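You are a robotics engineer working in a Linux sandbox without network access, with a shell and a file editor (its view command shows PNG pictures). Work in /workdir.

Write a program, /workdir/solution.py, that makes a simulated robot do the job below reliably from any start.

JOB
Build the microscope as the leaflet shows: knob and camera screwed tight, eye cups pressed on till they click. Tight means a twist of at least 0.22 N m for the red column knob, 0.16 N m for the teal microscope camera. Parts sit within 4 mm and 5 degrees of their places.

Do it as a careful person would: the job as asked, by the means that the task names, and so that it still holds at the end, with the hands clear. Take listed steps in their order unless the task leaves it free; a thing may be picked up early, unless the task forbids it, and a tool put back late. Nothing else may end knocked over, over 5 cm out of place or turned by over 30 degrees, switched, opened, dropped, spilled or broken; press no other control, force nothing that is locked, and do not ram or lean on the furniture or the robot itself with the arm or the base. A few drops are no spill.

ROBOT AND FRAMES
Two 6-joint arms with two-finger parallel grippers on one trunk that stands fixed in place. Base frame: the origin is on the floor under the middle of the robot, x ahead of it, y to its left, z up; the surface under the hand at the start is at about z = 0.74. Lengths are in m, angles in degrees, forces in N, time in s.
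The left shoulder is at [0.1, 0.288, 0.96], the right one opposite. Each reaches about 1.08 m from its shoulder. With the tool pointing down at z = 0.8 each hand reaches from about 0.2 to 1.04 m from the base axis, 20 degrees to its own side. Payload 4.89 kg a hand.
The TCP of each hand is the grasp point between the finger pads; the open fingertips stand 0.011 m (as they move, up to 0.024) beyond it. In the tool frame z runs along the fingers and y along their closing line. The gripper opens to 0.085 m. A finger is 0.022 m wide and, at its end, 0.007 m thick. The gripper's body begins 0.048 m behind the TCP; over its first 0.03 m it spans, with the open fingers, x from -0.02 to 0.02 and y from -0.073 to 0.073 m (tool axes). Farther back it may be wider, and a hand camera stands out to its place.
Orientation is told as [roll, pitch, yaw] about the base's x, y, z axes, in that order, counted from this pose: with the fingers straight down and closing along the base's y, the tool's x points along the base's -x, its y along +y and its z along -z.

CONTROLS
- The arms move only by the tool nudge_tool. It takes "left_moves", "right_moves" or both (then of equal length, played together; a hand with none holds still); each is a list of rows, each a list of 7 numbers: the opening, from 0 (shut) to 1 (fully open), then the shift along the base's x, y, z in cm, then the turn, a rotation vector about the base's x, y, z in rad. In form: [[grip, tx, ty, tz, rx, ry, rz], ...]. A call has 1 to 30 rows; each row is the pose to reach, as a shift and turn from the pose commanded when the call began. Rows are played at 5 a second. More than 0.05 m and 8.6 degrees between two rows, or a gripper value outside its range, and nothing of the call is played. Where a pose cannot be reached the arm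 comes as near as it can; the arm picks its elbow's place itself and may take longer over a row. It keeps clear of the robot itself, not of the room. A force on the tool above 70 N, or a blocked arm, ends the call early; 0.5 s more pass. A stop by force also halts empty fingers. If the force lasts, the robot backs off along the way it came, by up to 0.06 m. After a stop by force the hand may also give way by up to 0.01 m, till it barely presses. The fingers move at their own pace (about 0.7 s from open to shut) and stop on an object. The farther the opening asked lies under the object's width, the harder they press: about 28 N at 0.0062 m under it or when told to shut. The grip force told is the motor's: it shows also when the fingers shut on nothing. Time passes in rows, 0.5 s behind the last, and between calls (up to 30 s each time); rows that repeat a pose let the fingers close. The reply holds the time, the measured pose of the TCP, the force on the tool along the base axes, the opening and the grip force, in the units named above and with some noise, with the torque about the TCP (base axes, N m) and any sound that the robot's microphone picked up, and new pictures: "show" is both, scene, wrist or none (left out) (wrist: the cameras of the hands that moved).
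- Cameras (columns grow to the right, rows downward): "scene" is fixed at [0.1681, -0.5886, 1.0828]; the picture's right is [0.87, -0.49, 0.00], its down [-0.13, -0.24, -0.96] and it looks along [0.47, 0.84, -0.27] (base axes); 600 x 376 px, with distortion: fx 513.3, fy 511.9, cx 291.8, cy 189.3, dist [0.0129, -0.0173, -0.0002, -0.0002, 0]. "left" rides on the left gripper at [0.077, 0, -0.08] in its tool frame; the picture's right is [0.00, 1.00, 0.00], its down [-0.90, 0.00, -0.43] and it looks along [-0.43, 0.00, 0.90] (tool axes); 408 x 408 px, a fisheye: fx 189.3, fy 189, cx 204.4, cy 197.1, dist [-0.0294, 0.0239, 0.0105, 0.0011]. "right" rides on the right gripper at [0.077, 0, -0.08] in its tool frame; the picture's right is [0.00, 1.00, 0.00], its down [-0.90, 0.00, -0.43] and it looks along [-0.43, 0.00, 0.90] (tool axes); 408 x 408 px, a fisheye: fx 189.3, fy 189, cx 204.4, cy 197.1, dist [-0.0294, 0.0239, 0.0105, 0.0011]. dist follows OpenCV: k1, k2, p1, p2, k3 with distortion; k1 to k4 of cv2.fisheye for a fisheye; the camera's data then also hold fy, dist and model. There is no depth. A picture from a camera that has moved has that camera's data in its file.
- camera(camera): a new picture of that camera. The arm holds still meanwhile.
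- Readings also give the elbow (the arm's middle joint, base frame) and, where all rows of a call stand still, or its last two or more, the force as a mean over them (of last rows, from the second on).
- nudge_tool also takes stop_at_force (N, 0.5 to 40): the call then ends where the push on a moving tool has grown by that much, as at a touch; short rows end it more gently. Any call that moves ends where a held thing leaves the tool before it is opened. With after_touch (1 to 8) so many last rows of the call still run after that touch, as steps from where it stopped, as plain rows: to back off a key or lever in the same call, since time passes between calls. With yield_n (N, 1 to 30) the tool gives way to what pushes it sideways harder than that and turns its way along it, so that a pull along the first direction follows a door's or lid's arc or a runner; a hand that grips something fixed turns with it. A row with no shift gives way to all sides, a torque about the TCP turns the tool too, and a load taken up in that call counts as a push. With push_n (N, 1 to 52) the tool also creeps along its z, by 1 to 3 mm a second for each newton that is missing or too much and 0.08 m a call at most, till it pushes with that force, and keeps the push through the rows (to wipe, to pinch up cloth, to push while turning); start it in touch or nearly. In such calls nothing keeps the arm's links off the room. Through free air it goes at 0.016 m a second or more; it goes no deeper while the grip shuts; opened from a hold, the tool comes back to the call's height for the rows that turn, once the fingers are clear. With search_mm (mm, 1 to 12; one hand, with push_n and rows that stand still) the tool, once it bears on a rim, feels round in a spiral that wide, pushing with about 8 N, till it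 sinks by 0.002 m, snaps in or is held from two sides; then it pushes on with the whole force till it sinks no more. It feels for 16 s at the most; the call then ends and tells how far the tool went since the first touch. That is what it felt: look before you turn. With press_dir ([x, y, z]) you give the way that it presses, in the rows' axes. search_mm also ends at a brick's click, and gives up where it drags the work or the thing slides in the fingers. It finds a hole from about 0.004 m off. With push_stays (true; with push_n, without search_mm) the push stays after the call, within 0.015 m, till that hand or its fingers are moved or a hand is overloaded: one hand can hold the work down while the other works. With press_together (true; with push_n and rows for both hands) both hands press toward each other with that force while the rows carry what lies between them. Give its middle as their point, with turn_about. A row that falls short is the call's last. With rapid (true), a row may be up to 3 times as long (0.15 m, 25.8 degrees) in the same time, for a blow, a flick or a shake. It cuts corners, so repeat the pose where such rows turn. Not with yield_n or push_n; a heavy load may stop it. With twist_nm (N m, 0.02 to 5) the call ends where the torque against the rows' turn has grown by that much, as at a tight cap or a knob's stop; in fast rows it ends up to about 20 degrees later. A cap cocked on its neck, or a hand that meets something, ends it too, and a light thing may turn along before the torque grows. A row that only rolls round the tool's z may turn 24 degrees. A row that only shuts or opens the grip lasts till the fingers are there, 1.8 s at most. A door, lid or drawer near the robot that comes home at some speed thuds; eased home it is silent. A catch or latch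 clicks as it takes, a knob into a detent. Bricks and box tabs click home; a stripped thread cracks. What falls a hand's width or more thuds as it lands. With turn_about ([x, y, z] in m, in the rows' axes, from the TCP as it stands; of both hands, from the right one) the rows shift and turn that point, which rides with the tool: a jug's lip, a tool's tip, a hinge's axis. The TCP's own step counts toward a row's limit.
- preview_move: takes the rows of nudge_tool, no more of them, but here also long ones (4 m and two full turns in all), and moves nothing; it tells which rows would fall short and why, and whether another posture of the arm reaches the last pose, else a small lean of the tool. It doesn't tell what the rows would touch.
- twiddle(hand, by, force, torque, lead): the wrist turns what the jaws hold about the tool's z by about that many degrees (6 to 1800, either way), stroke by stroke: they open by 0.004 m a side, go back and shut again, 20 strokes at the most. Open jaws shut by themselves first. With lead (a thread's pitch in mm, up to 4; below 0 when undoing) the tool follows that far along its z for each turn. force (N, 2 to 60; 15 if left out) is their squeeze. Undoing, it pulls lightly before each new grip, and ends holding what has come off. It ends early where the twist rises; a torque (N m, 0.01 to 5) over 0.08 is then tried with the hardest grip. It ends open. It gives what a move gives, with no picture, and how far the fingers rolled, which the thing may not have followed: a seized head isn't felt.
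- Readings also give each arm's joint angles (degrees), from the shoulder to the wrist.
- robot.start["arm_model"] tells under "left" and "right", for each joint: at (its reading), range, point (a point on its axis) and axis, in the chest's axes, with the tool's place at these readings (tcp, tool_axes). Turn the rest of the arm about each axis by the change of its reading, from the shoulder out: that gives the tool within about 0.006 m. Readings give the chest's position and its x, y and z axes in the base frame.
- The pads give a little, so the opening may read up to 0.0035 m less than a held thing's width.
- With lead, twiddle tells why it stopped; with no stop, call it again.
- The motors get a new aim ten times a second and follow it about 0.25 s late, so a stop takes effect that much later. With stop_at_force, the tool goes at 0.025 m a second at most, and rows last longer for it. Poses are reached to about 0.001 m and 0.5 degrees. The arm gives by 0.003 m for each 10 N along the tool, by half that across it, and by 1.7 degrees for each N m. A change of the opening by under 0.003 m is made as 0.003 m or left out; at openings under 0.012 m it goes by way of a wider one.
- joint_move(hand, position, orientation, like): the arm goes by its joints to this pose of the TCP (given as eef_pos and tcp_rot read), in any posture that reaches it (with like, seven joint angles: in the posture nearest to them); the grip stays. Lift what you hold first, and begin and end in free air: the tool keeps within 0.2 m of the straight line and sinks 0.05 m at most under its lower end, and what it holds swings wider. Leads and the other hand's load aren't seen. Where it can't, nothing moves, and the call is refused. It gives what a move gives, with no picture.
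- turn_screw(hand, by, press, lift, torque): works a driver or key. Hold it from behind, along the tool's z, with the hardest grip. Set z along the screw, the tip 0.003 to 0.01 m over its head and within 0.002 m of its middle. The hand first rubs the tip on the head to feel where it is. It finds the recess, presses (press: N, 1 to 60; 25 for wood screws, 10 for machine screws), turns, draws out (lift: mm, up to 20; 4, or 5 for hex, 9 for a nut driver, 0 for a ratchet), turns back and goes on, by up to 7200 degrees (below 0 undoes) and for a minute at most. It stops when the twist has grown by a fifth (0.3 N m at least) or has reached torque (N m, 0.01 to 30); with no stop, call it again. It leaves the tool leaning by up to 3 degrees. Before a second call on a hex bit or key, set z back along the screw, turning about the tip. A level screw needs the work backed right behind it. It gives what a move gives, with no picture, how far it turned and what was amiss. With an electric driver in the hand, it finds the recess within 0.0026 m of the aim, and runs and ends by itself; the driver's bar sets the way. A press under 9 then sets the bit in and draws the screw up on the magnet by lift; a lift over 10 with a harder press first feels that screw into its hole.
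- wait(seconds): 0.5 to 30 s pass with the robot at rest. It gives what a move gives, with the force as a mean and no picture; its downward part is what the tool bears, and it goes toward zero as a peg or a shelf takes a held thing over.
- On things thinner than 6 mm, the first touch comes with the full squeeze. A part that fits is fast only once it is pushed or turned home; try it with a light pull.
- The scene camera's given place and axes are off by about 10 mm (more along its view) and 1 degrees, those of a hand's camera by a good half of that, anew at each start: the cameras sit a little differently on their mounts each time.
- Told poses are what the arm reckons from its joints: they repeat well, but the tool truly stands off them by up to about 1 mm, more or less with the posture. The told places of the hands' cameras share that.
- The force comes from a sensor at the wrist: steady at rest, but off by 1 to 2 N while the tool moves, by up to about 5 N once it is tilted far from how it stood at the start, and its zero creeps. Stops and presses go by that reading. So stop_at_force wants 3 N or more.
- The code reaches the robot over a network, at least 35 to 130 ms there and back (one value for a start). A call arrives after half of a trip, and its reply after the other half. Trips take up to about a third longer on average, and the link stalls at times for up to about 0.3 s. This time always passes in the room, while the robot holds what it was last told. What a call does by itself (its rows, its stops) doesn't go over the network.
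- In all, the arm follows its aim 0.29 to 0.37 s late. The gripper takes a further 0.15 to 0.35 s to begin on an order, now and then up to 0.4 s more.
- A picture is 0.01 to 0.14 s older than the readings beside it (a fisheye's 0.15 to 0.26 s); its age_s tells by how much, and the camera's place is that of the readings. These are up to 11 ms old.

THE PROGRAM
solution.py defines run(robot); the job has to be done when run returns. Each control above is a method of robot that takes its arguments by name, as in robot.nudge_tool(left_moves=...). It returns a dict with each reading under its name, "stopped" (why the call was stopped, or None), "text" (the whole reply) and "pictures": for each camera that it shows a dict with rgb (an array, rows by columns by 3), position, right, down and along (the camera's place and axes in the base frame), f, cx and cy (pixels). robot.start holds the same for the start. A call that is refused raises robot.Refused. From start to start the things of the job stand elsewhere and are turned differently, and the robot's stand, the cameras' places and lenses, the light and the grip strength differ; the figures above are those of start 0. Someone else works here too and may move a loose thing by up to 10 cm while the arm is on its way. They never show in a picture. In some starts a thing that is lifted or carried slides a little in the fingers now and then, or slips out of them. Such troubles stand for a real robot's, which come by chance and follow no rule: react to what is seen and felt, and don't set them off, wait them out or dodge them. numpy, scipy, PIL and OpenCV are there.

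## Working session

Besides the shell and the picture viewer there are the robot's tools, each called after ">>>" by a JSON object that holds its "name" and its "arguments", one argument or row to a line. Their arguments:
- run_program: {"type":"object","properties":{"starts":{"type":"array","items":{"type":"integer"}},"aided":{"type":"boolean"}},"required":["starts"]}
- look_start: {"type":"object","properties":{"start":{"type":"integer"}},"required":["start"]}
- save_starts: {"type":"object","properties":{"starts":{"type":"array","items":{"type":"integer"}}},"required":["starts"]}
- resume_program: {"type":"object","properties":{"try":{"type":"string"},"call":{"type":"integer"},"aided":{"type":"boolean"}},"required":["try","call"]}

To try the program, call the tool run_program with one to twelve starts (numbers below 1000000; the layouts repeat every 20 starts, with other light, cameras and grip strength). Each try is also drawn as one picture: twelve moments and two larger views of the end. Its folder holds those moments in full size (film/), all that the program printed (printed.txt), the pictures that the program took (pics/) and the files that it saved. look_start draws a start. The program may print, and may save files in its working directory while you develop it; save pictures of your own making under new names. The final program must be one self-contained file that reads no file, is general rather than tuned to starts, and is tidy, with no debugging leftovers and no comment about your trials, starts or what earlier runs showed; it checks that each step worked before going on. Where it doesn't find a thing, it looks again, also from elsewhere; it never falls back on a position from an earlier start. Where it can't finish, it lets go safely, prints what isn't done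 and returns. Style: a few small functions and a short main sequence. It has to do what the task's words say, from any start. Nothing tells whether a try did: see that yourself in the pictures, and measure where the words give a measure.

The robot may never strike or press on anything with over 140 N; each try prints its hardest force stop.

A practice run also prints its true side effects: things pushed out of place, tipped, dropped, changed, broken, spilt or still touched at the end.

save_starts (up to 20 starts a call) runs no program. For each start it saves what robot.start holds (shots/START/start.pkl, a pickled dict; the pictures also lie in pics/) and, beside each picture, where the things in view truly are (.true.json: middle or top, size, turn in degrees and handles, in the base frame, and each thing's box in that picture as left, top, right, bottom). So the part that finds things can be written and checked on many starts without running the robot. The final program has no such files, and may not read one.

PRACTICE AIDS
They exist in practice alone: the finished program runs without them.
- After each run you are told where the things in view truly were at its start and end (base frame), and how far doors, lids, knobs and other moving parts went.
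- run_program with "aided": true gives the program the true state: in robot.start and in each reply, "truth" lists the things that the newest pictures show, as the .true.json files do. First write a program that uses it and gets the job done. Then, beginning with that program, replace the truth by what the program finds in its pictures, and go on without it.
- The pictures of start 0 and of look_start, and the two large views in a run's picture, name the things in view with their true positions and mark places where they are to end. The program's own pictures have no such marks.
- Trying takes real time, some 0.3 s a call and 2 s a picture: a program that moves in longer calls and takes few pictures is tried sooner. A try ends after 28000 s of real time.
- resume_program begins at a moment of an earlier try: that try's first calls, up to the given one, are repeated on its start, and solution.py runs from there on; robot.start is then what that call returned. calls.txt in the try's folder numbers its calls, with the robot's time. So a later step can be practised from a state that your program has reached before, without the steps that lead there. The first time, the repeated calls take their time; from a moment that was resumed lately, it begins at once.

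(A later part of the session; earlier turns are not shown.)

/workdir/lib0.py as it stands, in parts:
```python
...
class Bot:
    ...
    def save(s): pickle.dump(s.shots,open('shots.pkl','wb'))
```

```bash
cd /workdir; cat src/m2c_find.py src/m1b_parts.py; cat src/d_inject.py
```

```text
# ---------------------------------------------------------------- finding things by their colours

# The mean and spread of log green, log red/green and log blue/green, all counted from the bench mat's.
COLOURS = {"mat": ((0, 0, 0), (0.6, 0.08, 0.08)), "black": ((-1.2, 0.28, 0.1), (0.5, 0.25, 0.25)),
           "white": ((0.7, 0.4, 0.14), (0.45, 0.1, 0.1)), "grey": ((-0.2, 0.37, 0.22), (0.4, 0.1, 0.08)),
           "blue": ((-0.5, -0.12, 0.62), (0.7, 0.15, 0.18)), "teal": ((0, -0.08, 0.35), (0.5, 0.14, 0.12)),
           "beige": ((0.1, 0.54, -0.3), (0.5, 0.13, 0.13)), "red": ((-0.5, 1.2, 0.1), (0.6, 0.35, 0.2)),
           "glass": ((-0.6, 0.37, 0.5), (0.7, 0.12, 0.22)), "metal": ((0, 0.38, 0.18), (0.9, 0.13, 0.2)),
           "slate": ((0, 0.3, 0.3), (0.5, 0.07, 0.07))}
CELL = 3.0


def greenish(view):
    red, green, blue = view.smooth.transpose(2, 0, 1)
    return (green > 1.25 * red) & (green > 1.05 * blue) & (green > 25) & view.open_area


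def likeness(view, grounds):
    """How well each pixel matches each colour and the ground, from 0 to 255; a last channel marks the pixels that count."""
    logs = np.log(view.smooth) @ np.float32([[0, 1, 0], [1, -1, -1], [0, 0, 1]])
    logs -= np.median(logs[greenish(view)], 0)
    maps = {name: np.exp(-0.5 * (((logs - np.float32(mean)) / np.float32(width)) ** 2).sum(2))
            for name, (mean, width) in COLOURS.items()}
    ground = np.max([maps[name] for name in grounds], 0) ** 3
    return np.uint8(255.4 * np.dstack([*maps.values(), ground, view.open_area]) * view.open_area[..., None])


def grid(xs, ys, z):
    return np.stack(np.meshgrid(xs, ys, [z], indexing="ij"), -1)[:, :, 0]


def find_bench(views):
    """The bench top's frame: at its front left corner, with x into the depth and y to the left."""
    cells = grid(np.arange(-300, 1700, 4.0), np.arange(-1700, 1200, 4.0), TABLE)
    votes, looks = np.zeros((2, *cells.shape[:2]))
    for view in views:
        pixels, weight = view.project(cells), norm(cells - view.pose[:3, 3], axis=2) ** -4
        votes += weight * sample(greenish(view).astype(np.float32), pixels)
        looks += weight * sample(view.open_area.astype(np.float32), pixels)
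    mat = cv2.morphologyEx((votes > 0.5 * looks).astype(np.uint8), cv2.MORPH_OPEN, np.ones((5, 5)))
    _, labels, sizes, _ = cv2.connectedComponentsWithStats(cv2.dilate(mat, np.ones((11, 11))))
    points = cells[(labels == 1 + sizes[1:, 4].argmax()) & (mat > 0)][:, :2]
    _, (depth, length), angle = cv2.minAreaRect(points.astype(np.float32))
    frame = turn("z", (angle + 90 * (depth > length) + 90) % 180 - 90)
    local = points @ frame[:2, :2]
    return frame @ shift(local[:, 0].min(), local[:, 1].max(), TABLE)


# A level surface that parts may lie on: its frame, two corners, and the colours that show round a part there.
Floor = namedtuple("Floor", "pose low high colours")


def mat_of(bench):
    return Floor(bench, np.array([0, -1000]), np.array([620, 0]), ["mat"])


def plate_of(base):
    return Floor(base @ shift(z=18), np.array([-90, -115]), np.array([90, 115]), ["mat", "grey"])


class Chart:
    """What some views say about the colours at each height over a patch of a floor."""

    def __init__(self, views, floor, place, half):
        self.views, self.floor, self.maps = views, floor, [likeness(view, floor.colours) for view in views]
        middle = apply(inv(floor.pose), place)[:2]
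        low, high = (middle - half).clip(floor.low - 45, floor.high - 50), (middle + half).clip(floor.low + 50, floor.high + 45)
        self.cells = grid(np.arange(low[0], high[0], CELL), np.arange(low[1], high[1], CELL), 0)
        self.inside = ((self.cells[..., :2] > floor.low) & (self.cells[..., :2] < floor.high)).all(2)
        self.places, self.layers = apply(floor.pose, self.cells), {}
        self.weights = [np.float32((400 / norm(self.places - view.pose[:3, 3], axis=2)) ** 3) for view in views]

    def layer(self, z):
        """For each colour, for "solid" and for the "ground" behind: the log of its chance at this height, in 80ths."""
        if z not in self.layers:
            total = sum(weight[..., None] * sample(maps, view.project(self.places + [0, 0, z]))
                        for view, maps, weight in zip(self.views, self.maps, self.weights))
            *colours, ground = np.moveaxis(total[..., :-1] / (total[..., -1:] + 5), 2, 0)
            ground = np.where(self.inside, np.cbrt(ground), 0.5)
            chances = dict(zip(COLOURS, colours), ground=ground, solid=1 - ground)
            self.layers[z] = {name: np.pad(np.uint8(80 * np.log(1 + 20 * chance)), 100) for name, chance in chances.items()}
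        return self.layers[z]

    def match(self, probes, yaw):
        """How well the probes match at each place, from 0 to 1."""
        (rows, columns), score = self.cells.shape[:2], 0
        for colour, points in probes.items():
            steps, total = np.rint(apply(turn("z", yaw), points) / CELL).astype(int) + 100, np.zeros((rows, columns), np.uint16)
            for (i, j, _), z in zip(steps, np.rint(points[:, 2] / 4)):
                total += self.layer(4 * z)[colour][i:i + rows, j:j + columns]
            score += total / np.float32(80 * len(points))
        return np.exp(score / len(probes)) / 20

    def guesses(self, probes, others=(), period=360):
        """Likely poses of a thing that stands on the floor beside the others, with their scores, best first."""
        yaws = np.arange(0, period, min(15, 600 / norm(probes["ground"][:, :2], axis=1).max()))
        scores = np.array([self.match(probes, yaw) for yaw in yaws]) * self.inside
        for other in others:
            near = norm(self.places - other.pose[:3, 3], axis=2) < other.radius + 10
            filled = [prism._replace(holes=()) for prism in other.shape]
            scores[:, near] *= distance(filled, apply(inv(other.pose), self.places[near] + [0, 0, 12])) > 10
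        while True:
            k, i, j = np.unravel_index(scores.argmax(), scores.shape)
            yield scores[k, i, j], self.floor.pose @ shift(*self.cells[i, j]) @ turn("z", yaws[k])
            alike = np.abs((yaws - yaws[k] + period / 2) % period - period / 2) <= 45
            scores[alike[:, None, None] & (norm(self.cells - self.cells[i, j], axis=2) < 25)] = 0

    def find(self, name, others, rest=SAME, leaning=False):
        """How well the colours and edges of a part that lies in this way match at best, and its pose there."""
        thing, results, starts, spreads = Thing(name, SAME), [], [rest], FLAT if rest is SAME else (10, 10, 1, 4, 4, 10)
        if leaning:
            spreads, middle = (8, 8, 8, 12, 12, 12), shift(z=apply(rest, thing.points)[:, 2].max() / 2)
            draws = np.random.default_rng(0).normal([0, 0, 6, 0, 0, 0], [5, 5, 2, 15, 15, 5], (30, 6))
            starts = [middle @ motion(draw) @ inv(middle) @ rest for draw in draws]
        guesses = self.guesses(probes_of(name, rest), others, period_of(name, rest))
        for score, place in itertools.islice(guesses, 2 if leaning else 6):
            if results and score < 0.85 * results[0][2]:
                break
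            views = sorted(self.views, key=lambda view: norm(view.pose[:3, 3] - place[:3, 3]))[:7]
            match = refit(thing, views, others, [place @ start for start in starts], spreads, (4, 2.5, 1.5))
            results.append((score * match.share * match.count / (match.count + 8) / (1 + 0.2 * leaning), thing.pose, score))
        return max(results, key=lambda result: result[0])[:2]


def turn_by_hole(view, thing):
    """The knob's faces differ by its threaded hole alone: turn its pose over if a view shows the other face."""
    x, y, z = apply(inv(thing.pose), view.pose[:3, 3])
    if thing.name != "knob" or abs(z) < 0.7 * np.hypot(x, y) or norm([x, y, z]) > 380:
        return False
    pixels = view.project(apply(thing.pose, grid(np.arange(-9, 10), np.arange(-9, 10), 16.5 * (z > 0))))
    reds, in_view = sample(view.smooth, pixels)[..., 0], sample(view.open_area.astype(np.float32), pixels).min() > 0
    log("hole", z, np.percentile(reds, 3) / np.median(reds), in_view)  #D
    wrong = in_view and (np.percentile(reds, 3) < 0.7 * np.median(reds)) == (z > 0)
    if wrong:
        thing.pose = thing.pose @ shift(z=16.5) @ turn("x", 180)
    return wrong


FOLDS = {"heat pad": 2, "board holder": 2, "jaw": 2, "zoom body": 2, "long spacer": 4, "short spacer": 4, "camera": 4,
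         "knob": 24, "eyepiece": 24, "eye cup": 24, "adapter": 24}


def period_of(name, rest):
    """The turn on the bench after which a part looks the same again."""
    return 360 // FOLDS.get(name, 1) if abs(rest[2, 2]) > 0.99 else 360


def twins(name, pose):
    """The poses in which a part looks just as in this one."""
    return [pose @ turn("z", yaw) for yaw in range(0, 360, period_of(name, SAME))]


@functools.cache
def rests(name):
    """The ways in which a part can lie on the bench, the upright one first."""
    points = rim_points(SHAPES[name], 2)
    cloud = np.random.default_rng(0).uniform(points.min(0), points.max(0), (20000, 3))
    middle = cloud[distance(SHAPES[name], cloud) < 0].mean(0)
    rocks = np.array([(turn("z", yaw) @ turn("x", 10))[:3, 2] for yaw in range(0, 360, 30)])
    found, same = [SAME], [turn("x", 180)] * (len(SHAPES[name]) == 1)
    for face in sorted(ConvexHull(points - middle).equations.round(3).tolist(), key=lambda face: -face[3]):
        rest = motion(np.r_[0, 0, 0, Rotation.align_vectors([0, 0, -1], face[:3])[0].as_rotvec(degrees=True)])
        steady = (apply(rest, points - middle) @ rocks.T).min(0).max() < face[3] + 0.04
        if steady and all(twin[2, :3] @ rest[2, :3] < 0.96 for known in found + same for twin in twins(name, known)):
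            found.append(shift(z=-face[3]) @ rest @ shift(*-middle))
    return found


def probes_of(name, rest):
    """Points on a lying part's upper faces by colour, points in it, and points round it through which the ground shows."""
    rng, faces, solid = np.random.default_rng(0), {}, []

    def gap(points):
        return distance(SHAPES[name], apply(inv(rest), points))

    for prism in (prism for prism in SHAPES[name] if min(prism.outline[2:4]) > 4.5):
        x, y, a, b, _ = prism.outline
        inner = rng.uniform([x - a, y - b, prism.bottom], [x + a, y + b, prism.top], (600, 3))
        inner = inner[distance([prism._replace(bottom=-999, top=999, at=SAME)], inner) < -1]
        ring = rim(prism.outline, 0.5)[0]
        skin = [at_height(inner[:, :2], prism.top), at_height(inner[:, :2], prism.bottom)]
        if prism.top > prism.bottom + 4:
            skin.append(np.c_[ring, rng.uniform(prism.bottom + 1, prism.top - 1, len(ring))])
        skin = apply(rest @ prism.at, rng.permutation(np.vstack(skin)))
        top = skin[(gap(skin + [0, 0, 0.5]) > 0.4) & (gap(skin + [0, 0, 9]) > 4)][:30]
        if len(top) and prism.at is SAME:
            faces.setdefault(prism.colour, []).append(top)
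        solid.append(top if prism.colour in ("metal", "glass") else apply(rest @ prism.at, inner[:30]))
    corners = apply(rest, rim_points(SHAPES[name], 8))
    low, high = corners.min(0) - 12, corners.max(0) + 12
    points = rng.uniform([low[0], low[1], -20], [high[0], high[1], min(high[2], 70)], (8000, 3)).clip([-999, -999, 0])
    beneath = np.min([gap(points * [1, 1, 0] + [0, 0, z]) for z in (1, 20, 35, 50)], 0)
    faces.update(solid=solid, ground=[points[(np.abs(gap(points) - 10) < 4) & (beneath > 6 - 0.3 * points[:, 2])]])
    return {colour: rng.permutation(np.vstack(found))[:90 if colour == "ground" else 45] for colour, found in faces.items()}


def front_probes(name):
    """Probes for a big thing whose far side is out of sight: its rim, and the mat before it."""
    prism = SHAPES[name][0]
    ring, normals = rim(prism.outline, 12)
    return {prism.colour: at_height(ring - 5 * normals, prism.top)[ring[:, 1] < 90],
            "ground": at_height(ring + 7 * normals, 0)[ring[:, 1] < -55]}


# ---------------------------------------------------------------- the parts, each with z = 0 at its foot

def pair(make):
    return [make(1), make(-1)]


def side_knobs(diameter, y, z, inner, outer):
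    return pair(lambda s: Prism(disc(diameter), inner, outer, "black", at=shift(0, y, z) @ turn("y", 90 * s), bevel=0.5))


def tube_mouth(side):
    return shift(31 * side, -28.6, 52.7) @ turn("x", 30)


SHAPES = {
    "base": [Prism(rect(170.2, 220.2, 14.7), 0, 18, "grey", bevel=1), Prism(rect(49.5, 49.5, 2, 0, 75), 18, 48, "grey"),
             Prism(rect(24.6, 24.6, 0.5, 0, 75), 48, 187.6, "metal"), Prism(disc(5.7, 0, 75), 187.6, 200, "metal"),
             *pair(lambda s: Prism(disc(5.4, 50 * s, -35), 18, 35, "metal"))],
    "heat pad": [Prism(rect(119.7, 49.9, 3.5), 0, 8, "white", pair(lambda s: disc(6.2, 50 * s)))],
    "board holder": [Prism(rect(119.4, 49.7, 3), 0, 11.8, "blue",
                           pair(lambda s: disc(6.4, 50 * s)) + pair(lambda s: rect(16.7, 40.8, 0, 28 * s)))],
    "jaw": [Prism(rect(15.5, 39.7), 0, 19, "beige"), Prism(rect(9.9, 39.7), 19, 24.8, "beige")],
    "long spacer": [Prism(rect(35.8, 35.8, 3), 0, 40, "black", [rect(25.7, 25.7)])],
    "short spacer": [Prism(rect(35.8, 35.8, 3), 0, 22, "black", [rect(25.7, 25.7)])],
    "ring light": [Prism(rect(39.6, 39.6, 3, 0, 63), 0, 27.8, "black", [rect(25.4, 25.4, 0, 0, 63)]),
                   Prism(disc(72, 0, -47), 0, 11.3, "black", [disc(46.2, 0, -47)]),
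                   Prism(rect(28.2, 64, 0, 0, 17), 0, 9, "black"), Prism(disc(8, 0, 14.7), 9, 9.1, "red")],
    "focus arm": [Prism(rect(55.8, 164, 4), 0, 18, "white", [rect(44.7, 48.7, 0, 0, -50), rect(25.5, 25.5, 0, 0, 60)]),
                  Prism(rect(44, 73.8, 4, 0, 45), 18, 50, "white", [rect(25.5, 25.5, 0, 0, 60)]),
                  *side_knobs(28.6, 26, 34, 22, 36.3)],
    "knob": [Prism(disc(33.5), 0, 16.5, "red", bevel=0.5)],
    "zoom body": [Prism(rect(52, 56, 3), 33, 74.3, "white", bevel=0.7), Prism(rect(35.8, 39.7), 74.3, 84, "metal"),
                  Prism(rect(43.6, 47.6), 14.3, 33, "black"), Prism(disc(36.3), 0, 14.3, "black"),
                  *side_knobs(24.6, 0, 54.3, 26, 34.6), *pair(lambda s: Prism(disc(14, 9 * s), 84, 84.1, "glass"))],
    "head": [Prism(rect(55.7, 63.9, 3, 0, 7.2), 0, 28.5, "white"),
             Prism(disc(29.6, 0, 23.3), 28.5, 52, "black", [disc(25, 0, 23.3)]),
             *pair(lambda s: Prism(disc(29.6), -23.7, 0, "black", [disc(25)], tube_mouth(s))),
             *pair(lambda s: Prism(disc(34), -36, -23.7, "white", (), tube_mouth(s)))],
    "eyepiece": [Prism(disc(22.4), 0, 20, "metal"), Prism(disc(29.7), 20, 39.5, "black"),
                 Prism(disc(30), 33.7, 35.9, "metal"), Prism(disc(25.8), 39.5, 48.5, "black"),
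                 Prism(disc(18), 48.5, 48.6, "glass")],
    "eye cup": [Prism(disc(33.8), 0, 14.8, "black", [disc(27.4)])],
    "adapter": [Prism(disc(22.5), 0, 20.5, "metal"), Prism(disc(30.3), 20.5, 37.3, "metal"),
                Prism(disc(22.7), 37.3, 43, "metal"), Prism(disc(15.6), 43, 43.1, "glass")],
    "camera": [Prism(rect(37.5, 37.5, 2), 6, 38, "teal", bevel=0.6), Prism(disc(31), 0, 6, "black")],
    "socket": [Prism(rect(14.5, 5), 38, 38.1, "black")],
    "leaflet": [Prism(rect(421, 190), 0, 2, "white"),
                Prism(rect(421, 2), 0, 335, "white", at=shift(0, -94) @ turn("x", -28.6))],
    "power supply": [Prism(rect(106, 180, 3), 0, 138, "slate")],
}
_aim, _rng, _done = aim, None, set()
def aim(world, arm, host, seat, depth):
    global _rng
    _rng = _rng or np.random.default_rng(int(abs(world.built[0].pose[0, 3] * 1000)))
    if len(world.built) not in _done:
        _done.add(len(world.built))
        if _rng.uniform() < 0.6:
            poses = world.route(arm, host.pose @ seat @ shift(z=depth + HOVER) @ inv(arm.hold)) or []
            row = int(_rng.integers(4, 14))
            arm.play(poses[:row])
            part, arm.load = arm.load, None
            where = arm.pose @ arm.hold
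            part.pose, part.missing = shift(*where[:2, 3], TABLE), True
            grip(arm, min(85, arm.width + 16))
            log("DROPPED", part.name, row, len(poses), "rel base", difference(SAME, inv(world.built[0].pose) @ where)[:3], "slant", slant(where))
            raise Trouble("dropped")
    return _aim(world, arm, host, seat, depth)
def body(robot, world):
    if world is None:
        world = World(robot)
        survey(world)
        pickle.dump([dict(v.lens, hand=v.arm.name, tool=v.tool, width=v.width) for v in world.views], open("views.pkl", "wb"))
    for step in STEPS[len(world.built) - 1:LAST]:
        build(world, step)
    checkpoint(world, "end")
    if LAST == 17:
        clear_off(world)
def run(robot):
    dev_run(robot, body, RESUME)
```

```bash
cd /workdir; grep -h -B1 -A1 "press [0-9]" runs/021_start2*/log.txt | cut -c1-200 | head -100; sed -n 475,492p runs/023_start309/calls.txt | cut -c1-300
```

```text
 309  725.3 lower -1 at [0.18 0.10 3.00 0.19 -0.19 -0.01] [0.10 0.80 -0.70 -0.09 -0.01 0.02] stopped in row 10 (left hand):
 314  734.9 press 20 [0.50 -0.10 -1.99] [-3.40 0.30 2.30 -0.09 -0.17 0.04]
 316  736.6 on seat 1 0.59 [0.04 1.35 0.30 -0.62 0.20 0.00]
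--
 328  762.4 lower -1 at [0.21 -0.19 0.57 -0.23 -0.11 0.03] [-2.20 0.20 1.70 -0.06 -0.16 0.00] 
 333  771.6 press 20 [0.76 -0.22 -1.92] [-1.20 1.30 1.70 -0.18 -0.06 -0.09]
 335  773.4 on seat 1 0.68 [0.30 -0.03 -1.25 0.47 0.21 0.00]
--
 315  771.1 lower -1 at [0.06 0.05 0.48 0.13 -0.06 0.20] [-0.70 1.00 2.70 -0.04 0.08 -0.03] 
 320  781.1 press 20 [1.31 -0.78 -1.99] [-1.30 2.30 3.80 0.06 0.10 -0.01]
 322  782.9 on seat 1 0.31 [-0.15 0.57 -0.33 -0.22 -0.02 0.00]
--
 342  830.6 lower -1 at [0.05 0.40 0.46 0.17 0.01 0.18] [-1.00 0.10 2.40 0.00 0.08 0.00] 
 347  840.5 press 20 [1.48 0.16 -1.54] [-1.40 0.40 1.90 0.03 0.07 0.03]
 349  842.3 on seat 1 0.62 [-0.36 1.12 -0.90 -0.11 -0.37 -0.00]
--
 331  809.3 lower -1 at [0.37 0.06 0.70 0.30 -0.11 0.22] [-0.30 -3.00 4.20 0.27 0.30 0.15] 
 336  819.1 press 20 [1.63 -0.82 -1.24] [-0.60 -2.20 4.60 0.27 0.42 0.17]
 338  820.8 on seat 1 0.67 [-0.18 0.03 -1.78 0.31 0.15 0.00]
--
 349  847.1 lower -1 at [0.34 -0.03 0.42 0.04 0.08 0.09] [-0.70 -1.80 4.00 0.29 0.37 0.19] 
 354  856.9 press 20 [0.75 -0.21 -1.23] [-0.50 -1.70 4.40 0.26 0.31 0.16]
 356  858.6 on seat 1 0.69 [0.13 0.49 -0.59 0.18 0.28 0.00]
--
 381  893.4 lower -1 at [0.04 -0.52 0.04 0.37 -0.06 -0.14] [-2.70 -1.10 4.70 0.12 -0.08 0.10] 
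 386  903.1 press 20 [1.16 -0.47 -2.17] [-4.90 -1.80 5.60 0.13 0.13 0.12]
 388  904.8 on seat 1 0.72 [-0.05 -0.88 -1.63 0.39 0.06 -0.00]
--
 399  930.8 lower -1 at [0.01 -0.18 0.64 0.05 -0.00 -0.01] [-3.30 -0.30 4.70 0.03 -0.08 0.03] 
 404  940.6 press 20 [1.13 0.70 -1.83] [-3.10 -0.10 4.50 0.06 -0.10 0.04]
 406  942.4 on seat 1 0.77 [-0.12 0.19 -0.80 -0.14 -0.07 0.00]
--
 336  768.5 lower -1 at [0.43 0.46 0.18 -0.17 -0.20 0.18] [-0.50 0.50 0.70 -0.10 0.03 -0.02] 
 341  778.0 press 20 [1.06 -0.94 -3.80] [-1.90 0.20 2.10 -0.01 0.00 0.01]
 343  779.7 on seat 1 0.56 [-0.17 -0.07 -1.83 0.03 -0.17 -0.00]
--
 354  804.0 lower -1 at [0.31 -0.37 -0.22 0.16 0.08 -0.25] [-1.10 0.30 0.70 -0.13 0.00 -0.02] 
 359  813.3 press 20 [1.09 0.56 -3.61] [-2.10 1.00 2.70 -0.11 -0.08 -0.03]
 361  815.2 on seat 1 0.32 [-0.08 0.05 6.56 0.01 0.04 0.00]
--
 293  701.3 lower -1 at [0.27 0.36 0.41 0.20 0.09 -0.11] [-2.30 0.50 3.00 -0.08 -0.02 -0.02] 
 298  711.2 press 20 [0.83 -0.57 -1.34] [-2.90 -0.20 2.40 0.06 -0.10 0.07]
 300  713.0 on seat 1 0.70 [-0.22 -0.42 -1.53 0.14 -0.26 0.00]
--
 312  740.8 lower -1 at [0.61 0.06 -0.03 0.10 0.07 -0.01] [-2.30 0.60 2.80 -0.03 -0.05 0.03] 
 317  750.2 press 20 [1.02 -0.03 -0.97] [-0.30 0.30 2.80 0.02 0.01 0.04]
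 319  752.0 on seat 1 0.57 [-0.26 0.50 -1.42 0.08 -0.07 -0.00]
--
 352  849.4 lower -1 at [-0.35 -0.11 -0.23 0.00 -0.05 -0.20] [-1.60 -0.20 2.20 0.02 -0.14 0.02] 
 357  859.0 press 20 [0.90 -0.60 -3.01] [-2.20 0.30 3.00 0.01 -0.16 0.01]
 359  860.7 on seat 1 0.67 [0.29 -0.20 -0.93 0.33 0.36 0.00]
--
 370  888.6 lower -1 at [-0.28 0.13 0.24 0.20 -0.20 -0.33] [-3.90 0.10 3.10 0.03 -0.18 0.01] 
 375  898.1 press 20 [0.95 0.17 -2.07] [-3.10 0.40 2.70 -0.07 -0.20 -0.03]
 377  899.8 on seat 1 0.79 [-0.29 0.50 -1.37 0.25 -0.41 -0.00]
--
 311  733.6 lower -1 at [-0.57 -0.17 -0.34 -0.08 -0.31 0.08] [1.00 -2.90 1.50 0.23 -0.02 0.05] 
 316  743.4 press 20 [-1.01 0.35 -4.19] [10.10 -8.50 15.00 0.18 0.04 0.07]
 318  745.4 on seat 1 0.44 [0.06 0.21 -1.50 0.02 0.21 -0.00]
--
 329  770.9 lower -1 at [-0.33 0.18 1.25 0.06 -0.15 0.03] [1.60 -4.20 4.00 0.26 0.02 -0.02] 
 334  782.5 press 20 [-1.53 0.20 -4.32] [5.20 -9.50 17.10 0.27 0.28 0.09]
 335  783.7 STOPPED stopped in row 4 (right hand): the held thing left the tool; the commanded pose is now the measured one 24.80
--
 330  806.7 lower -1 at [0.71 0.48 1.04 0.19 -0.13 -0.12] [0.20 0.30 4.10 -0.16 -0.14 0.05] 
 335  817.0 press 20 [-1.04 -0.11 -1.66] [-0.70 1.20 2.40 -0.15 -0.15 0.01]
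 337  818.8 on seat 1 0.51 [-0.19 0.05 -1.08 0.06 -0.25 0.00]
--
 348  845.4 lower -1 at [-0.11 -0.39 0.46 0.06 0.06 0.43] [0.70 1.90 2.50 -0.17 -0.14 0.05] 
 353  855.3 press 20 [-0.64 -0.07 -1.41] [0.30 1.20 1.00 -0.15 -0.01 0.02]
 355  857.1 on seat 1 0.61 [-0.23 -0.08 -1.51 0.37 -0.72 -0.00]
--
 341  849.7 lower -1 at [0.12 0.38 0.31 0.04 -0.39 -0.04] [0.40 1.90 3.30 -0.25 0.28 -0.20] 
 346  859.5 press 20 [1.01 0.55 -2.27] [-1.60 4.30 4.90 -0.10 0.28 -0.12]
 348  861.3 on seat 1 0.60 [0.19 -0.03 -0.67 0.05 -0.06 0.00]
--
 359  886.4 lower -1 at [-0.47 -0.48 0.12 -0.30 -0.08 -0.01] [-0.30 1.20 3.50 -0.18 0.16 -0.11] 
 364  896.3 press 20 [2.24 0.33 -3.45] [-3.40 2.10 7.10 -0.22 0.03 -0.14]
 366  898.1 on seat 1 0.62 [0.40 1.01 0.54 -0.48 0.52 0.00]
--
 354  835.5 lower -1 at [-0.07 0.52 0.10 -0.15 -0.20 0.50] [-1.60 0.10 3.20 -0.06 0.00 -0.05] 
 359  845.2 press 20 [0.82 -0.00 -2.52] [-2.60 -0.20 3.30 -0.05 0.02 -0.05]
 361  846.9 on seat 1 0.63 [0.30 -0.24 -0.55 0.25 0.45 0.00]
--
 372  869.6 lower -1 at [0.29 -0.06 0.25 -0.30 -0.05 0.38] [-2.20 -0.20 3.60 -0.04 -0.02 -0.05] 
 377  879.2 press 20 [0.72 0.13 -1.75] [-2.40 0.90 3.00 0.04 0.01 0.00]
 379  880.9 on seat 1 0.71 [-0.30 -0.04 -0.56 0.04 -0.29 -0.00]
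--
 351  867.9 lower -1 at [-0.13 0.48 -0.56 -0.08 -0.07 0.03] [-1.30 -0.60 2.80 0.11 -0.05 0.06] 
 356  877.3 press 20 [0.24 -0.32 -2.07] [-4.80 -0.30 7.10 0.18 0.08 0.03]
 358  879.0 on seat 1 0.77 [-1.10 -1.32 -1.23 1.29 -0.59 -0.00]
--
 371  910.2 lower -1 at [0.37 -0.09 0.29 -0.11 -0.01 -0.37] [-2.30 -0.30 4.70 0.14 0.03 0.06] 
 376  919.6 press 20 [1.78 -0.72 -1.92] [-1.40 -0.50 4.00 0.17 0.07 0.06]
 378  921.3 on seat 1 0.77 [0.11 0.21 -0.85 -0.19 0.15 -0.00]
475 1131.4 s nudge_tool
476 1132.9 s nudge_tool
477 1135.3 s nudge_tool
478 1136.8 s nudge_tool
479 1138.7 s nudge_tool
480 1140.2 s nudge_tool
481 1141.4 s nudge_tool
482 1145.5 s nudge_tool
483 1146.6 s nudge_tool
484 1149.9 s nudge_tool
485 1151.0 s nudge_tool
486 1153.2 s nudge_tool
487 1154.3 s nudge_tool
488 1155.4 s nudge_tool
489 1156.8 s nudge_tool
490 1156.9 s camera
```

```bash
cd /workdir; grep -h "snap" runs/0*/log.txt runs/0*/printed.txt | cut -c1-300 | head -8; grep -h "heard" runs/0*/log.txt | cut -c1-250 | head -8; grep -c SOUND runs/022*/log.txt; grep -h -A3 "press [0-9]" runs/022_start309/log.txt | cut -c1-200
```

```text
  58  159.3 press 22 [1.20 -0.00 2.19] [-0.30 0.10 2.90 0.02 0.16 0.02] heard: snap | stopped in row 17 (left hand): Fl
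  57  148.3 press 15 [0.63 -0.17 2.59] [0.60 0.10 -0.50 -0.03 0.07 0.00] heard: snap | stopped in row 9 (left hand): Fli
 411 1208.2 HEARD heard: snap | stopped in row 15 (left hand): Fl
 296  719.6 HEARD heard: snap | stopped in row 13 (left hand): Fl
 352  825.8 HEARD heard: snap | stopped in row 12 (left hand): Fl
 422  939.8 HEARD heard: snap | stopped in row 12 (left hand): Fl
 440  974.8 HEARD heard: snap | stopped in row 12 (left hand): Fl
 314  725.1 HEARD heard: snap | stopped in row 13 (left hand): Fl [8.35 206.71 218.34 -29.76 -6.41 3.55]
  58  159.3 press 22 [1.20 -0.00 2.19] [-0.30 0.10 2.90 0.02 0.16 0.02] heard: snap | stopped in row 17 (left hand): Fl
  57  148.3 press 15 [0.63 -0.17 2.59] [0.60 0.10 -0.50 -0.03 0.07 0.00] heard: snap | stopped in row 9 (left hand): Fli
 411 1208.2 HEARD heard: snap | stopped in row 15 (left hand): Fl
 228  573.6 STOPPED heard: thud | stopped in row 5 (left hand): the held thing left the tool; the commanded pose is now the measured one 0.00
 228  573.6 HEARD heard: thud | stopped in row 5 (left hand): the held thing left the tool; the commanded pose is now the measured one
 296  719.6 HEARD heard: snap | stopped in row 13 (left hand): Fl
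 352  825.8 HEARD heard: snap | stopped in row 12 (left hand): Fl
 422  939.8 HEARD heard: snap | stopped in row 12 (left hand): Fl
runs/022_start301/log.txt:0
runs/022_start303/log.txt:0
runs/022_start309/log.txt:0
runs/022_start312/log.txt:0
runs/022_start313/log.txt:0
runs/022_start318/log.txt:0
 463 1102.7 press 20 [1.64 -0.27 -2.45] [-0.10 2.40 3.70 0.01 0.06 0.05]
 465 1104.3 on seat 1 0.84 [0.15 -1.16 -1.70 0.89 0.87 -0.00]
 465 1104.3 released 0.81 [0.20 -1.19 -0.03 0.06 0.05 -0.00]
 465 1104.3 CHECKPOINT ==== eye cup
--
 482 1144.6 press 20 [1.42 -0.14 -3.52] [-1.30 0.00 1.60 -0.05 -0.04 0.01]
 484 1148.8 press 28 [1.35 0.36 -4.30] [-9.80 0.00 12.90 -0.07 -0.06 0.02]
 486 1152.9 press 35 [0.77 -0.02 -4.43] [-13.50 0.90 17.80 0.00 -0.10 0.01]
 487 1155.6 STOPPED stopped in row 2 (right hand): the held thing left the tool; the commanded pose is now the measured one 25.20
 489 1158.3 NO SNAP
 490 1158.3 on seat 1 0.63 [0.44 0.36 -1.04 -0.10 0.83 0.00]
```

```bash
cd /workdir; grep -n "==== eyepiece" runs/022_start309/log.txt | head -1; awk '/==== eyepiece/{f=1} f' runs/022_start309/log.txt | cut -c1-220 | head -90; ls runs/023_start309/pics runs/023_start309/film
```

```text
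208: 369  859.6 CHECKPOINT ==== eyepiece
 369  859.6 CHECKPOINT ==== eyepiece
 369  859.6 plan 1.04 left eyepiece [3.08 0.00 48.26 0.00 10.00 0.00] 30  0.00 30.72
 371  865.8 rival 116.08 115.43 [0.02 0.03 0.00 0.00 0.00 44.99]
 371  865.8 before grasp 0.60 [0.08 0.18 0.00 0.00 0.00 0.00]
 374  872.4 gripped None 30.00 [24.90] [2.10 -0.30 -0.30 0.08 0.36 0.05] [-0.17 0.02 -0.34 0.28 0.28 0.21]
 377  878.4 hold 0.58 115.05 [-0.23 0.34] loose 0.62 123.57 [-0.28 0.40 -0.47 -0.00 1.16 0.01] 30.00 
 377  878.4 stack 0.63 [0.17 -0.22 0.00 -0.00 -0.00 -0.27]
 377  878.4 host 0.57 [0.14 -0.23 0.00 -0.00 -0.00 -0.17]
 380  887.5 lower -3 at [0.84 0.17 -0.81 -0.02 -0.27 -0.02] [-2.90 0.60 5.20 0.09 0.16 0.04] 
 383  891.5 on seat 1 0.63 [0.12 0.01 2.94 -0.07 -0.52 -0.00]
 383  891.5 released 0.67 [0.34 0.10 -0.01 0.00 0.03 0.00]
 383  891.5 CHECKPOINT ==== eyepiece
 383  891.5 plan 0.00 left eyepiece [0.00 0.00 46.71 0.00 0.00 0.00] 30  0.00 30.72
 385  896.6 rival 103.58 101.17 [-0.01 -0.00 0.00 0.00 0.00 44.99]
 385  896.6 before grasp 0.52 [-0.15 0.44 0.00 0.00 0.00 0.00]
 388  903.3 gripped None 30.00 [25.80] [1.30 0.30 0.20 -0.02 0.21 0.00] [0.48 -0.25 0.61 -0.42 0.14 0.01]
 391  908.9 HEARD heard: thud [-34.18 606.32 379.79 -4.55 0.58 -4.10]
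 391  908.9 DROPPED eyepiece 9 24 rel base [342.00 14.80 321.10] slant 4.72
 391  908.9 TROUBLE dropped
 391  908.9 CHECKPOINT ==== eyepiece
 400  928.1 again eyepiece 0.40 [0.47 0.29 0.16] [596.44 -104.20 754.74] 90.32 [6.88 -5.82 14.74 11.35 91.47 -34.45]
 400  928.1 plan 20.74 right eyepiece [-20.53 0.00 40.85 0.00 -60.00 0.00] 30 FERRY 90.32 0.00
 403  968.5 before grasp 0.60 [0.96 0.44 0.00 0.00 -0.00 -1.18]
 406  975.1 gripped None 30.00 [26.40] [-1.70 1.50 0.10 -0.24 -0.21 0.12] [0.04 -0.06 0.34 0.22 0.07 -0.23]
 409  981.5 hold 0.44 121.68 [0.77 -0.01] loose 0.47 128.56 [0.75 0.66 0.35 -0.05 -0.47 -0.03] 30.00 
 411  985.9 lowered [0.32 -0.06 0.73 -0.00 0.03 0.21] [3.10 0.20 -3.10 -0.30 -0.28 -0.16]
 414  989.2 rival 87.89 104.24 [-14.78 8.12 0.00 0.00 0.00 30.00]
 414  989.2 set down 0.46 False [2.87 -1.12 0.00 0.00 0.00 0.00]
 414  989.2 CHECKPOINT ==== eyepiece
 414  989.2 plan 0.00 left eyepiece [0.00 0.00 46.71 0.00 0.00 0.00] 30  0.00 30.72
 416  995.5 rival 124.73 126.99 [-0.09 0.14 0.00 0.00 0.00 45.00]
 416  995.5 before grasp 0.64 [-0.94 0.39 0.00 0.00 0.00 0.01]
 419 1002.1 gripped None 30.00 [25.70] [0.60 0.60 -0.60 -0.07 0.12 0.01] [-0.17 0.47 -0.79 0.00 0.00 -0.09]
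 422 1008.9 hold 0.61 133.17 [-0.32 0.12] loose 0.65 137.81 [-0.08 0.14 -0.74 0.00 0.26 -0.00] 30.00 
 422 1008.9 stack 0.66 [-0.37 -0.09 0.00 -0.00 -0.00 -0.06]
 422 1008.9 host 0.64 [-0.38 -0.14 0.00 -0.00 -0.00 0.15]
 425 1018.1 lower -3 at [0.25 -0.12 -0.87 0.11 -0.18 -0.09] [-3.40 1.70 6.80 -0.05 0.16 -0.06] 
 428 1021.8 on seat 1 0.68 [0.08 -0.28 -1.85 0.16 0.43 -0.00]
 428 1021.8 released 0.67 [-0.11 -0.35 -0.03 0.05 -0.03 0.00]
 428 1021.8 CHECKPOINT ==== eye cup
 428 1021.8 plan 1.05 left eye cup [3.01 0.00 28.91 0.00 10.00 0.00] 33.80  0.00 30.95
 430 1028.1 rival 89.72 87.27 [0.00 -0.01 0.00 0.00 0.00 15.00]
 430 1028.1 before grasp 0.68 [-0.36 0.30 0.00 0.00 0.00 -0.00]
 433 1034.9 STOPPED stopped in row 2 (left hand): the held thing left the tool; the commanded pose is now the measured one 32.40
 434 1036.0 gripped None 32.40 [1.10] [1.60 0.10 -1.20 -0.02 0.32 0.03] [-0.30 -0.28 0.61 -0.02 0.32 -0.18]
 437 1042.3 HEARD heard: thud [-15.18 355.73 356.30 -12.73 0.31 20.79]
 437 1042.3 DROPPED eye cup 13 17 rel base [86.33 -52.61 334.82] slant 22.16
 437 1042.3 TROUBLE dropped
 437 1042.3 CHECKPOINT ==== eye cup
 447 1067.4 again eye cup 0.40 [0.43 0.15] [527.79 117.15 740.00] 0.00 [5.93 -40.50 0.00 0.00 0.00 0.00]
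 447 1067.4 plan 2.00 left eye cup [5.94 0.00 29.71 0.00 20.00 0.00] 33.80  0.00 30.95
 449 1075.2 rival 74.29 71.50 [-0.04 -0.08 0.00 0.00 0.00 14.99]
 449 1075.2 before grasp 0.63 [-0.09 0.51 0.00 0.00 0.00 -0.00]
 452 1081.5 gripped None 31.90 [1.40] [2.60 0.10 -0.90 0.05 0.45 0.06] [-0.40 -0.64 -0.29 -0.34 0.19 -0.06]
 455 1087.1 hold 0.43 67.75 [-0.82 0.48] loose 0.42 64.61 [0.45 -0.01 -1.38 0.00 0.16 -0.01] 31.90 
 455 1087.1 stack 0.60 [0.03 -0.64 0.08 -0.07 -0.02 -0.12]
 455 1087.1 host 0.64 [0.00 -0.49 0.08 -0.07 -0.02 -0.12]
 458 1093.2 lower -1 at [0.54 0.16 -1.00 0.15 0.17 0.26] [-1.10 -1.10 2.30 0.01 0.13 0.01] 
 463 1102.7 press 20 [1.64 -0.27 -2.45] [-0.10 2.40 3.70 0.01 0.06 0.05]
 465 1104.3 on seat 1 0.84 [0.15 -1.16 -1.70 0.89 0.87 -0.00]
 465 1104.3 released 0.81 [0.20 -1.19 -0.03 0.06 0.05 -0.00]
 465 1104.3 CHECKPOINT ==== eye cup
 465 1104.3 plan 2.04 right eye cup [0.00 0.00 27.36 0.00 0.00 0.00] 33.80  0.00 30.93
 468 1116.4 rival 79.81 80.64 [-0.00 0.01 0.00 0.00 0.00 -45.00]
 468 1116.4 before grasp 0.62 [-0.61 0.40 0.00 0.00 0.00 0.00]
 471 1122.9 gripped None 31.60 [2.30] [-1.20 0.30 1.00 -0.01 -0.11 0.00] [-0.52 0.25 -0.34 -0.14 -0.28 -0.39]
 474 1128.5 hold 0.34 48.38 [-0.05 -0.54] loose 0.37 54.36 [0.34 0.95 -0.06 0.00 -1.10 0.01] 31.60 
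 474 1128.5 stack 0.55 [-0.41 0.42 0.24 -0.18 -0.00 -0.31]
 474 1128.5 host 0.42 [-0.52 0.71 0.24 -0.18 -0.00 -0.31]
 477 1134.3 lower -1 at [0.23 -0.24 -0.80 0.23 0.23 0.17] [0.10 -0.80 -0.50 0.01 -0.03 0.07] 
 482 1144.6 press 20 [1.42 -0.14 -3.52] [-1.30 0.00 1.60 -0.05 -0.04 0.01]
 484 1148.8 press 28 [1.35 0.36 -4.30] [-9.80 0.00 12.90 -0.07 -0.06 0.02]
 486 1152.9 press 35 [0.77 -0.02 -4.43] [-13.50 0.90 17.80 0.00 -0.10 0.01]
 487 1155.6 STOPPED stopped in row 2 (right hand): the held thing left the tool; the commanded pose is now the measured one 25.20
 489 1158.3 NO SNAP
 490 1158.3 on seat 1 0.63 [0.44 0.36 -1.04 -0.10 0.83 0.00]
 490 1158.3 released 0.60 [0.26 0.35 -0.02 -0.02 0.04 -0.00]
 490 1158.3 CHECKPOINT ==== adapter
 490 1158.3 plan 0.00 left adapter [0.00 0.00 46.68 0.00 0.00 0.00] 30.30  0.00 0.72
 493 1172.3 rival 109.31 108.87 [-0.01 0.04 0.00 0.00 0.00 30.01]
 493 1172.3 before grasp 0.72 [0.48 -0.03 0.00 0.00 0.00 0.01]
 496 1179.7 gripped None 29.30 [26.10] [1.00 -0.30 0.00 0.02 0.18 -0.01] [-0.58 -0.06 -0.02 0.29 0.30 -0.40]
 499 1186.0 DROPPED adapter 13 14 rel base [-0.20 -17.14 254.10] slant 0.41
 499 1186.0 TROUBLE dropped
 499 1186.0 CHECKPOINT ==== adapter
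 508 1204.7 on seat 4 0.71 [0.70 -0.12 0.43 -0.01 0.38 -0.00]
 508 1204.7 plan 0.00 left adapter [0.00 0.00 46.68 0.00 0.00 0.00] 30.30  0.33 0.72
 510 1210.0 before grasp 0.67 [-0.00 0.22 0.00 0.00 -0.00 0.06]
 513 1216.3 gripped None 30.00 [25.30] [0.60 0.70 -0.30 -0.08 0.10 0.01] [-0.13 -0.21 -0.33 -0.22 0.37 -0.04]
 514 1218.0 lower -3 at [0.60 0.09 0.33 0.09 0.39 0.46] [-0.50 0.40 6.50 -0.02 0.17 0.01] 
runs/023_start309/film:
00_0s.png
01_42s.png
02_94s.png
03_146s.png
04_201s.png
05_286s.png
06_364s.png
07_513s.png
08_639s.png
09_880s.png
10_1035s.png
11_1157s.png

runs/023_start309/pics:
516_left.json
516_left.png
519_right.json
519_right.png
525_right.json
525_right.png
542_right.json
542_right.png
```

```bash
cd /workdir; python -c "
from PIL import Image
ims=[Image.open(f'runs/023_start309/pics/{n}.png').convert('RGB') for n in ('516_left','519_right','525_right','542_right')]
W=Image.new('RGB',(1632,1632))
for i,m in enumerate(ims): W.paste(m.resize((816,816),Image.LANCZOS),((i%2)*816,(i//2)*816))
W.save('v/a.png')"
```

```text
(no output)
```

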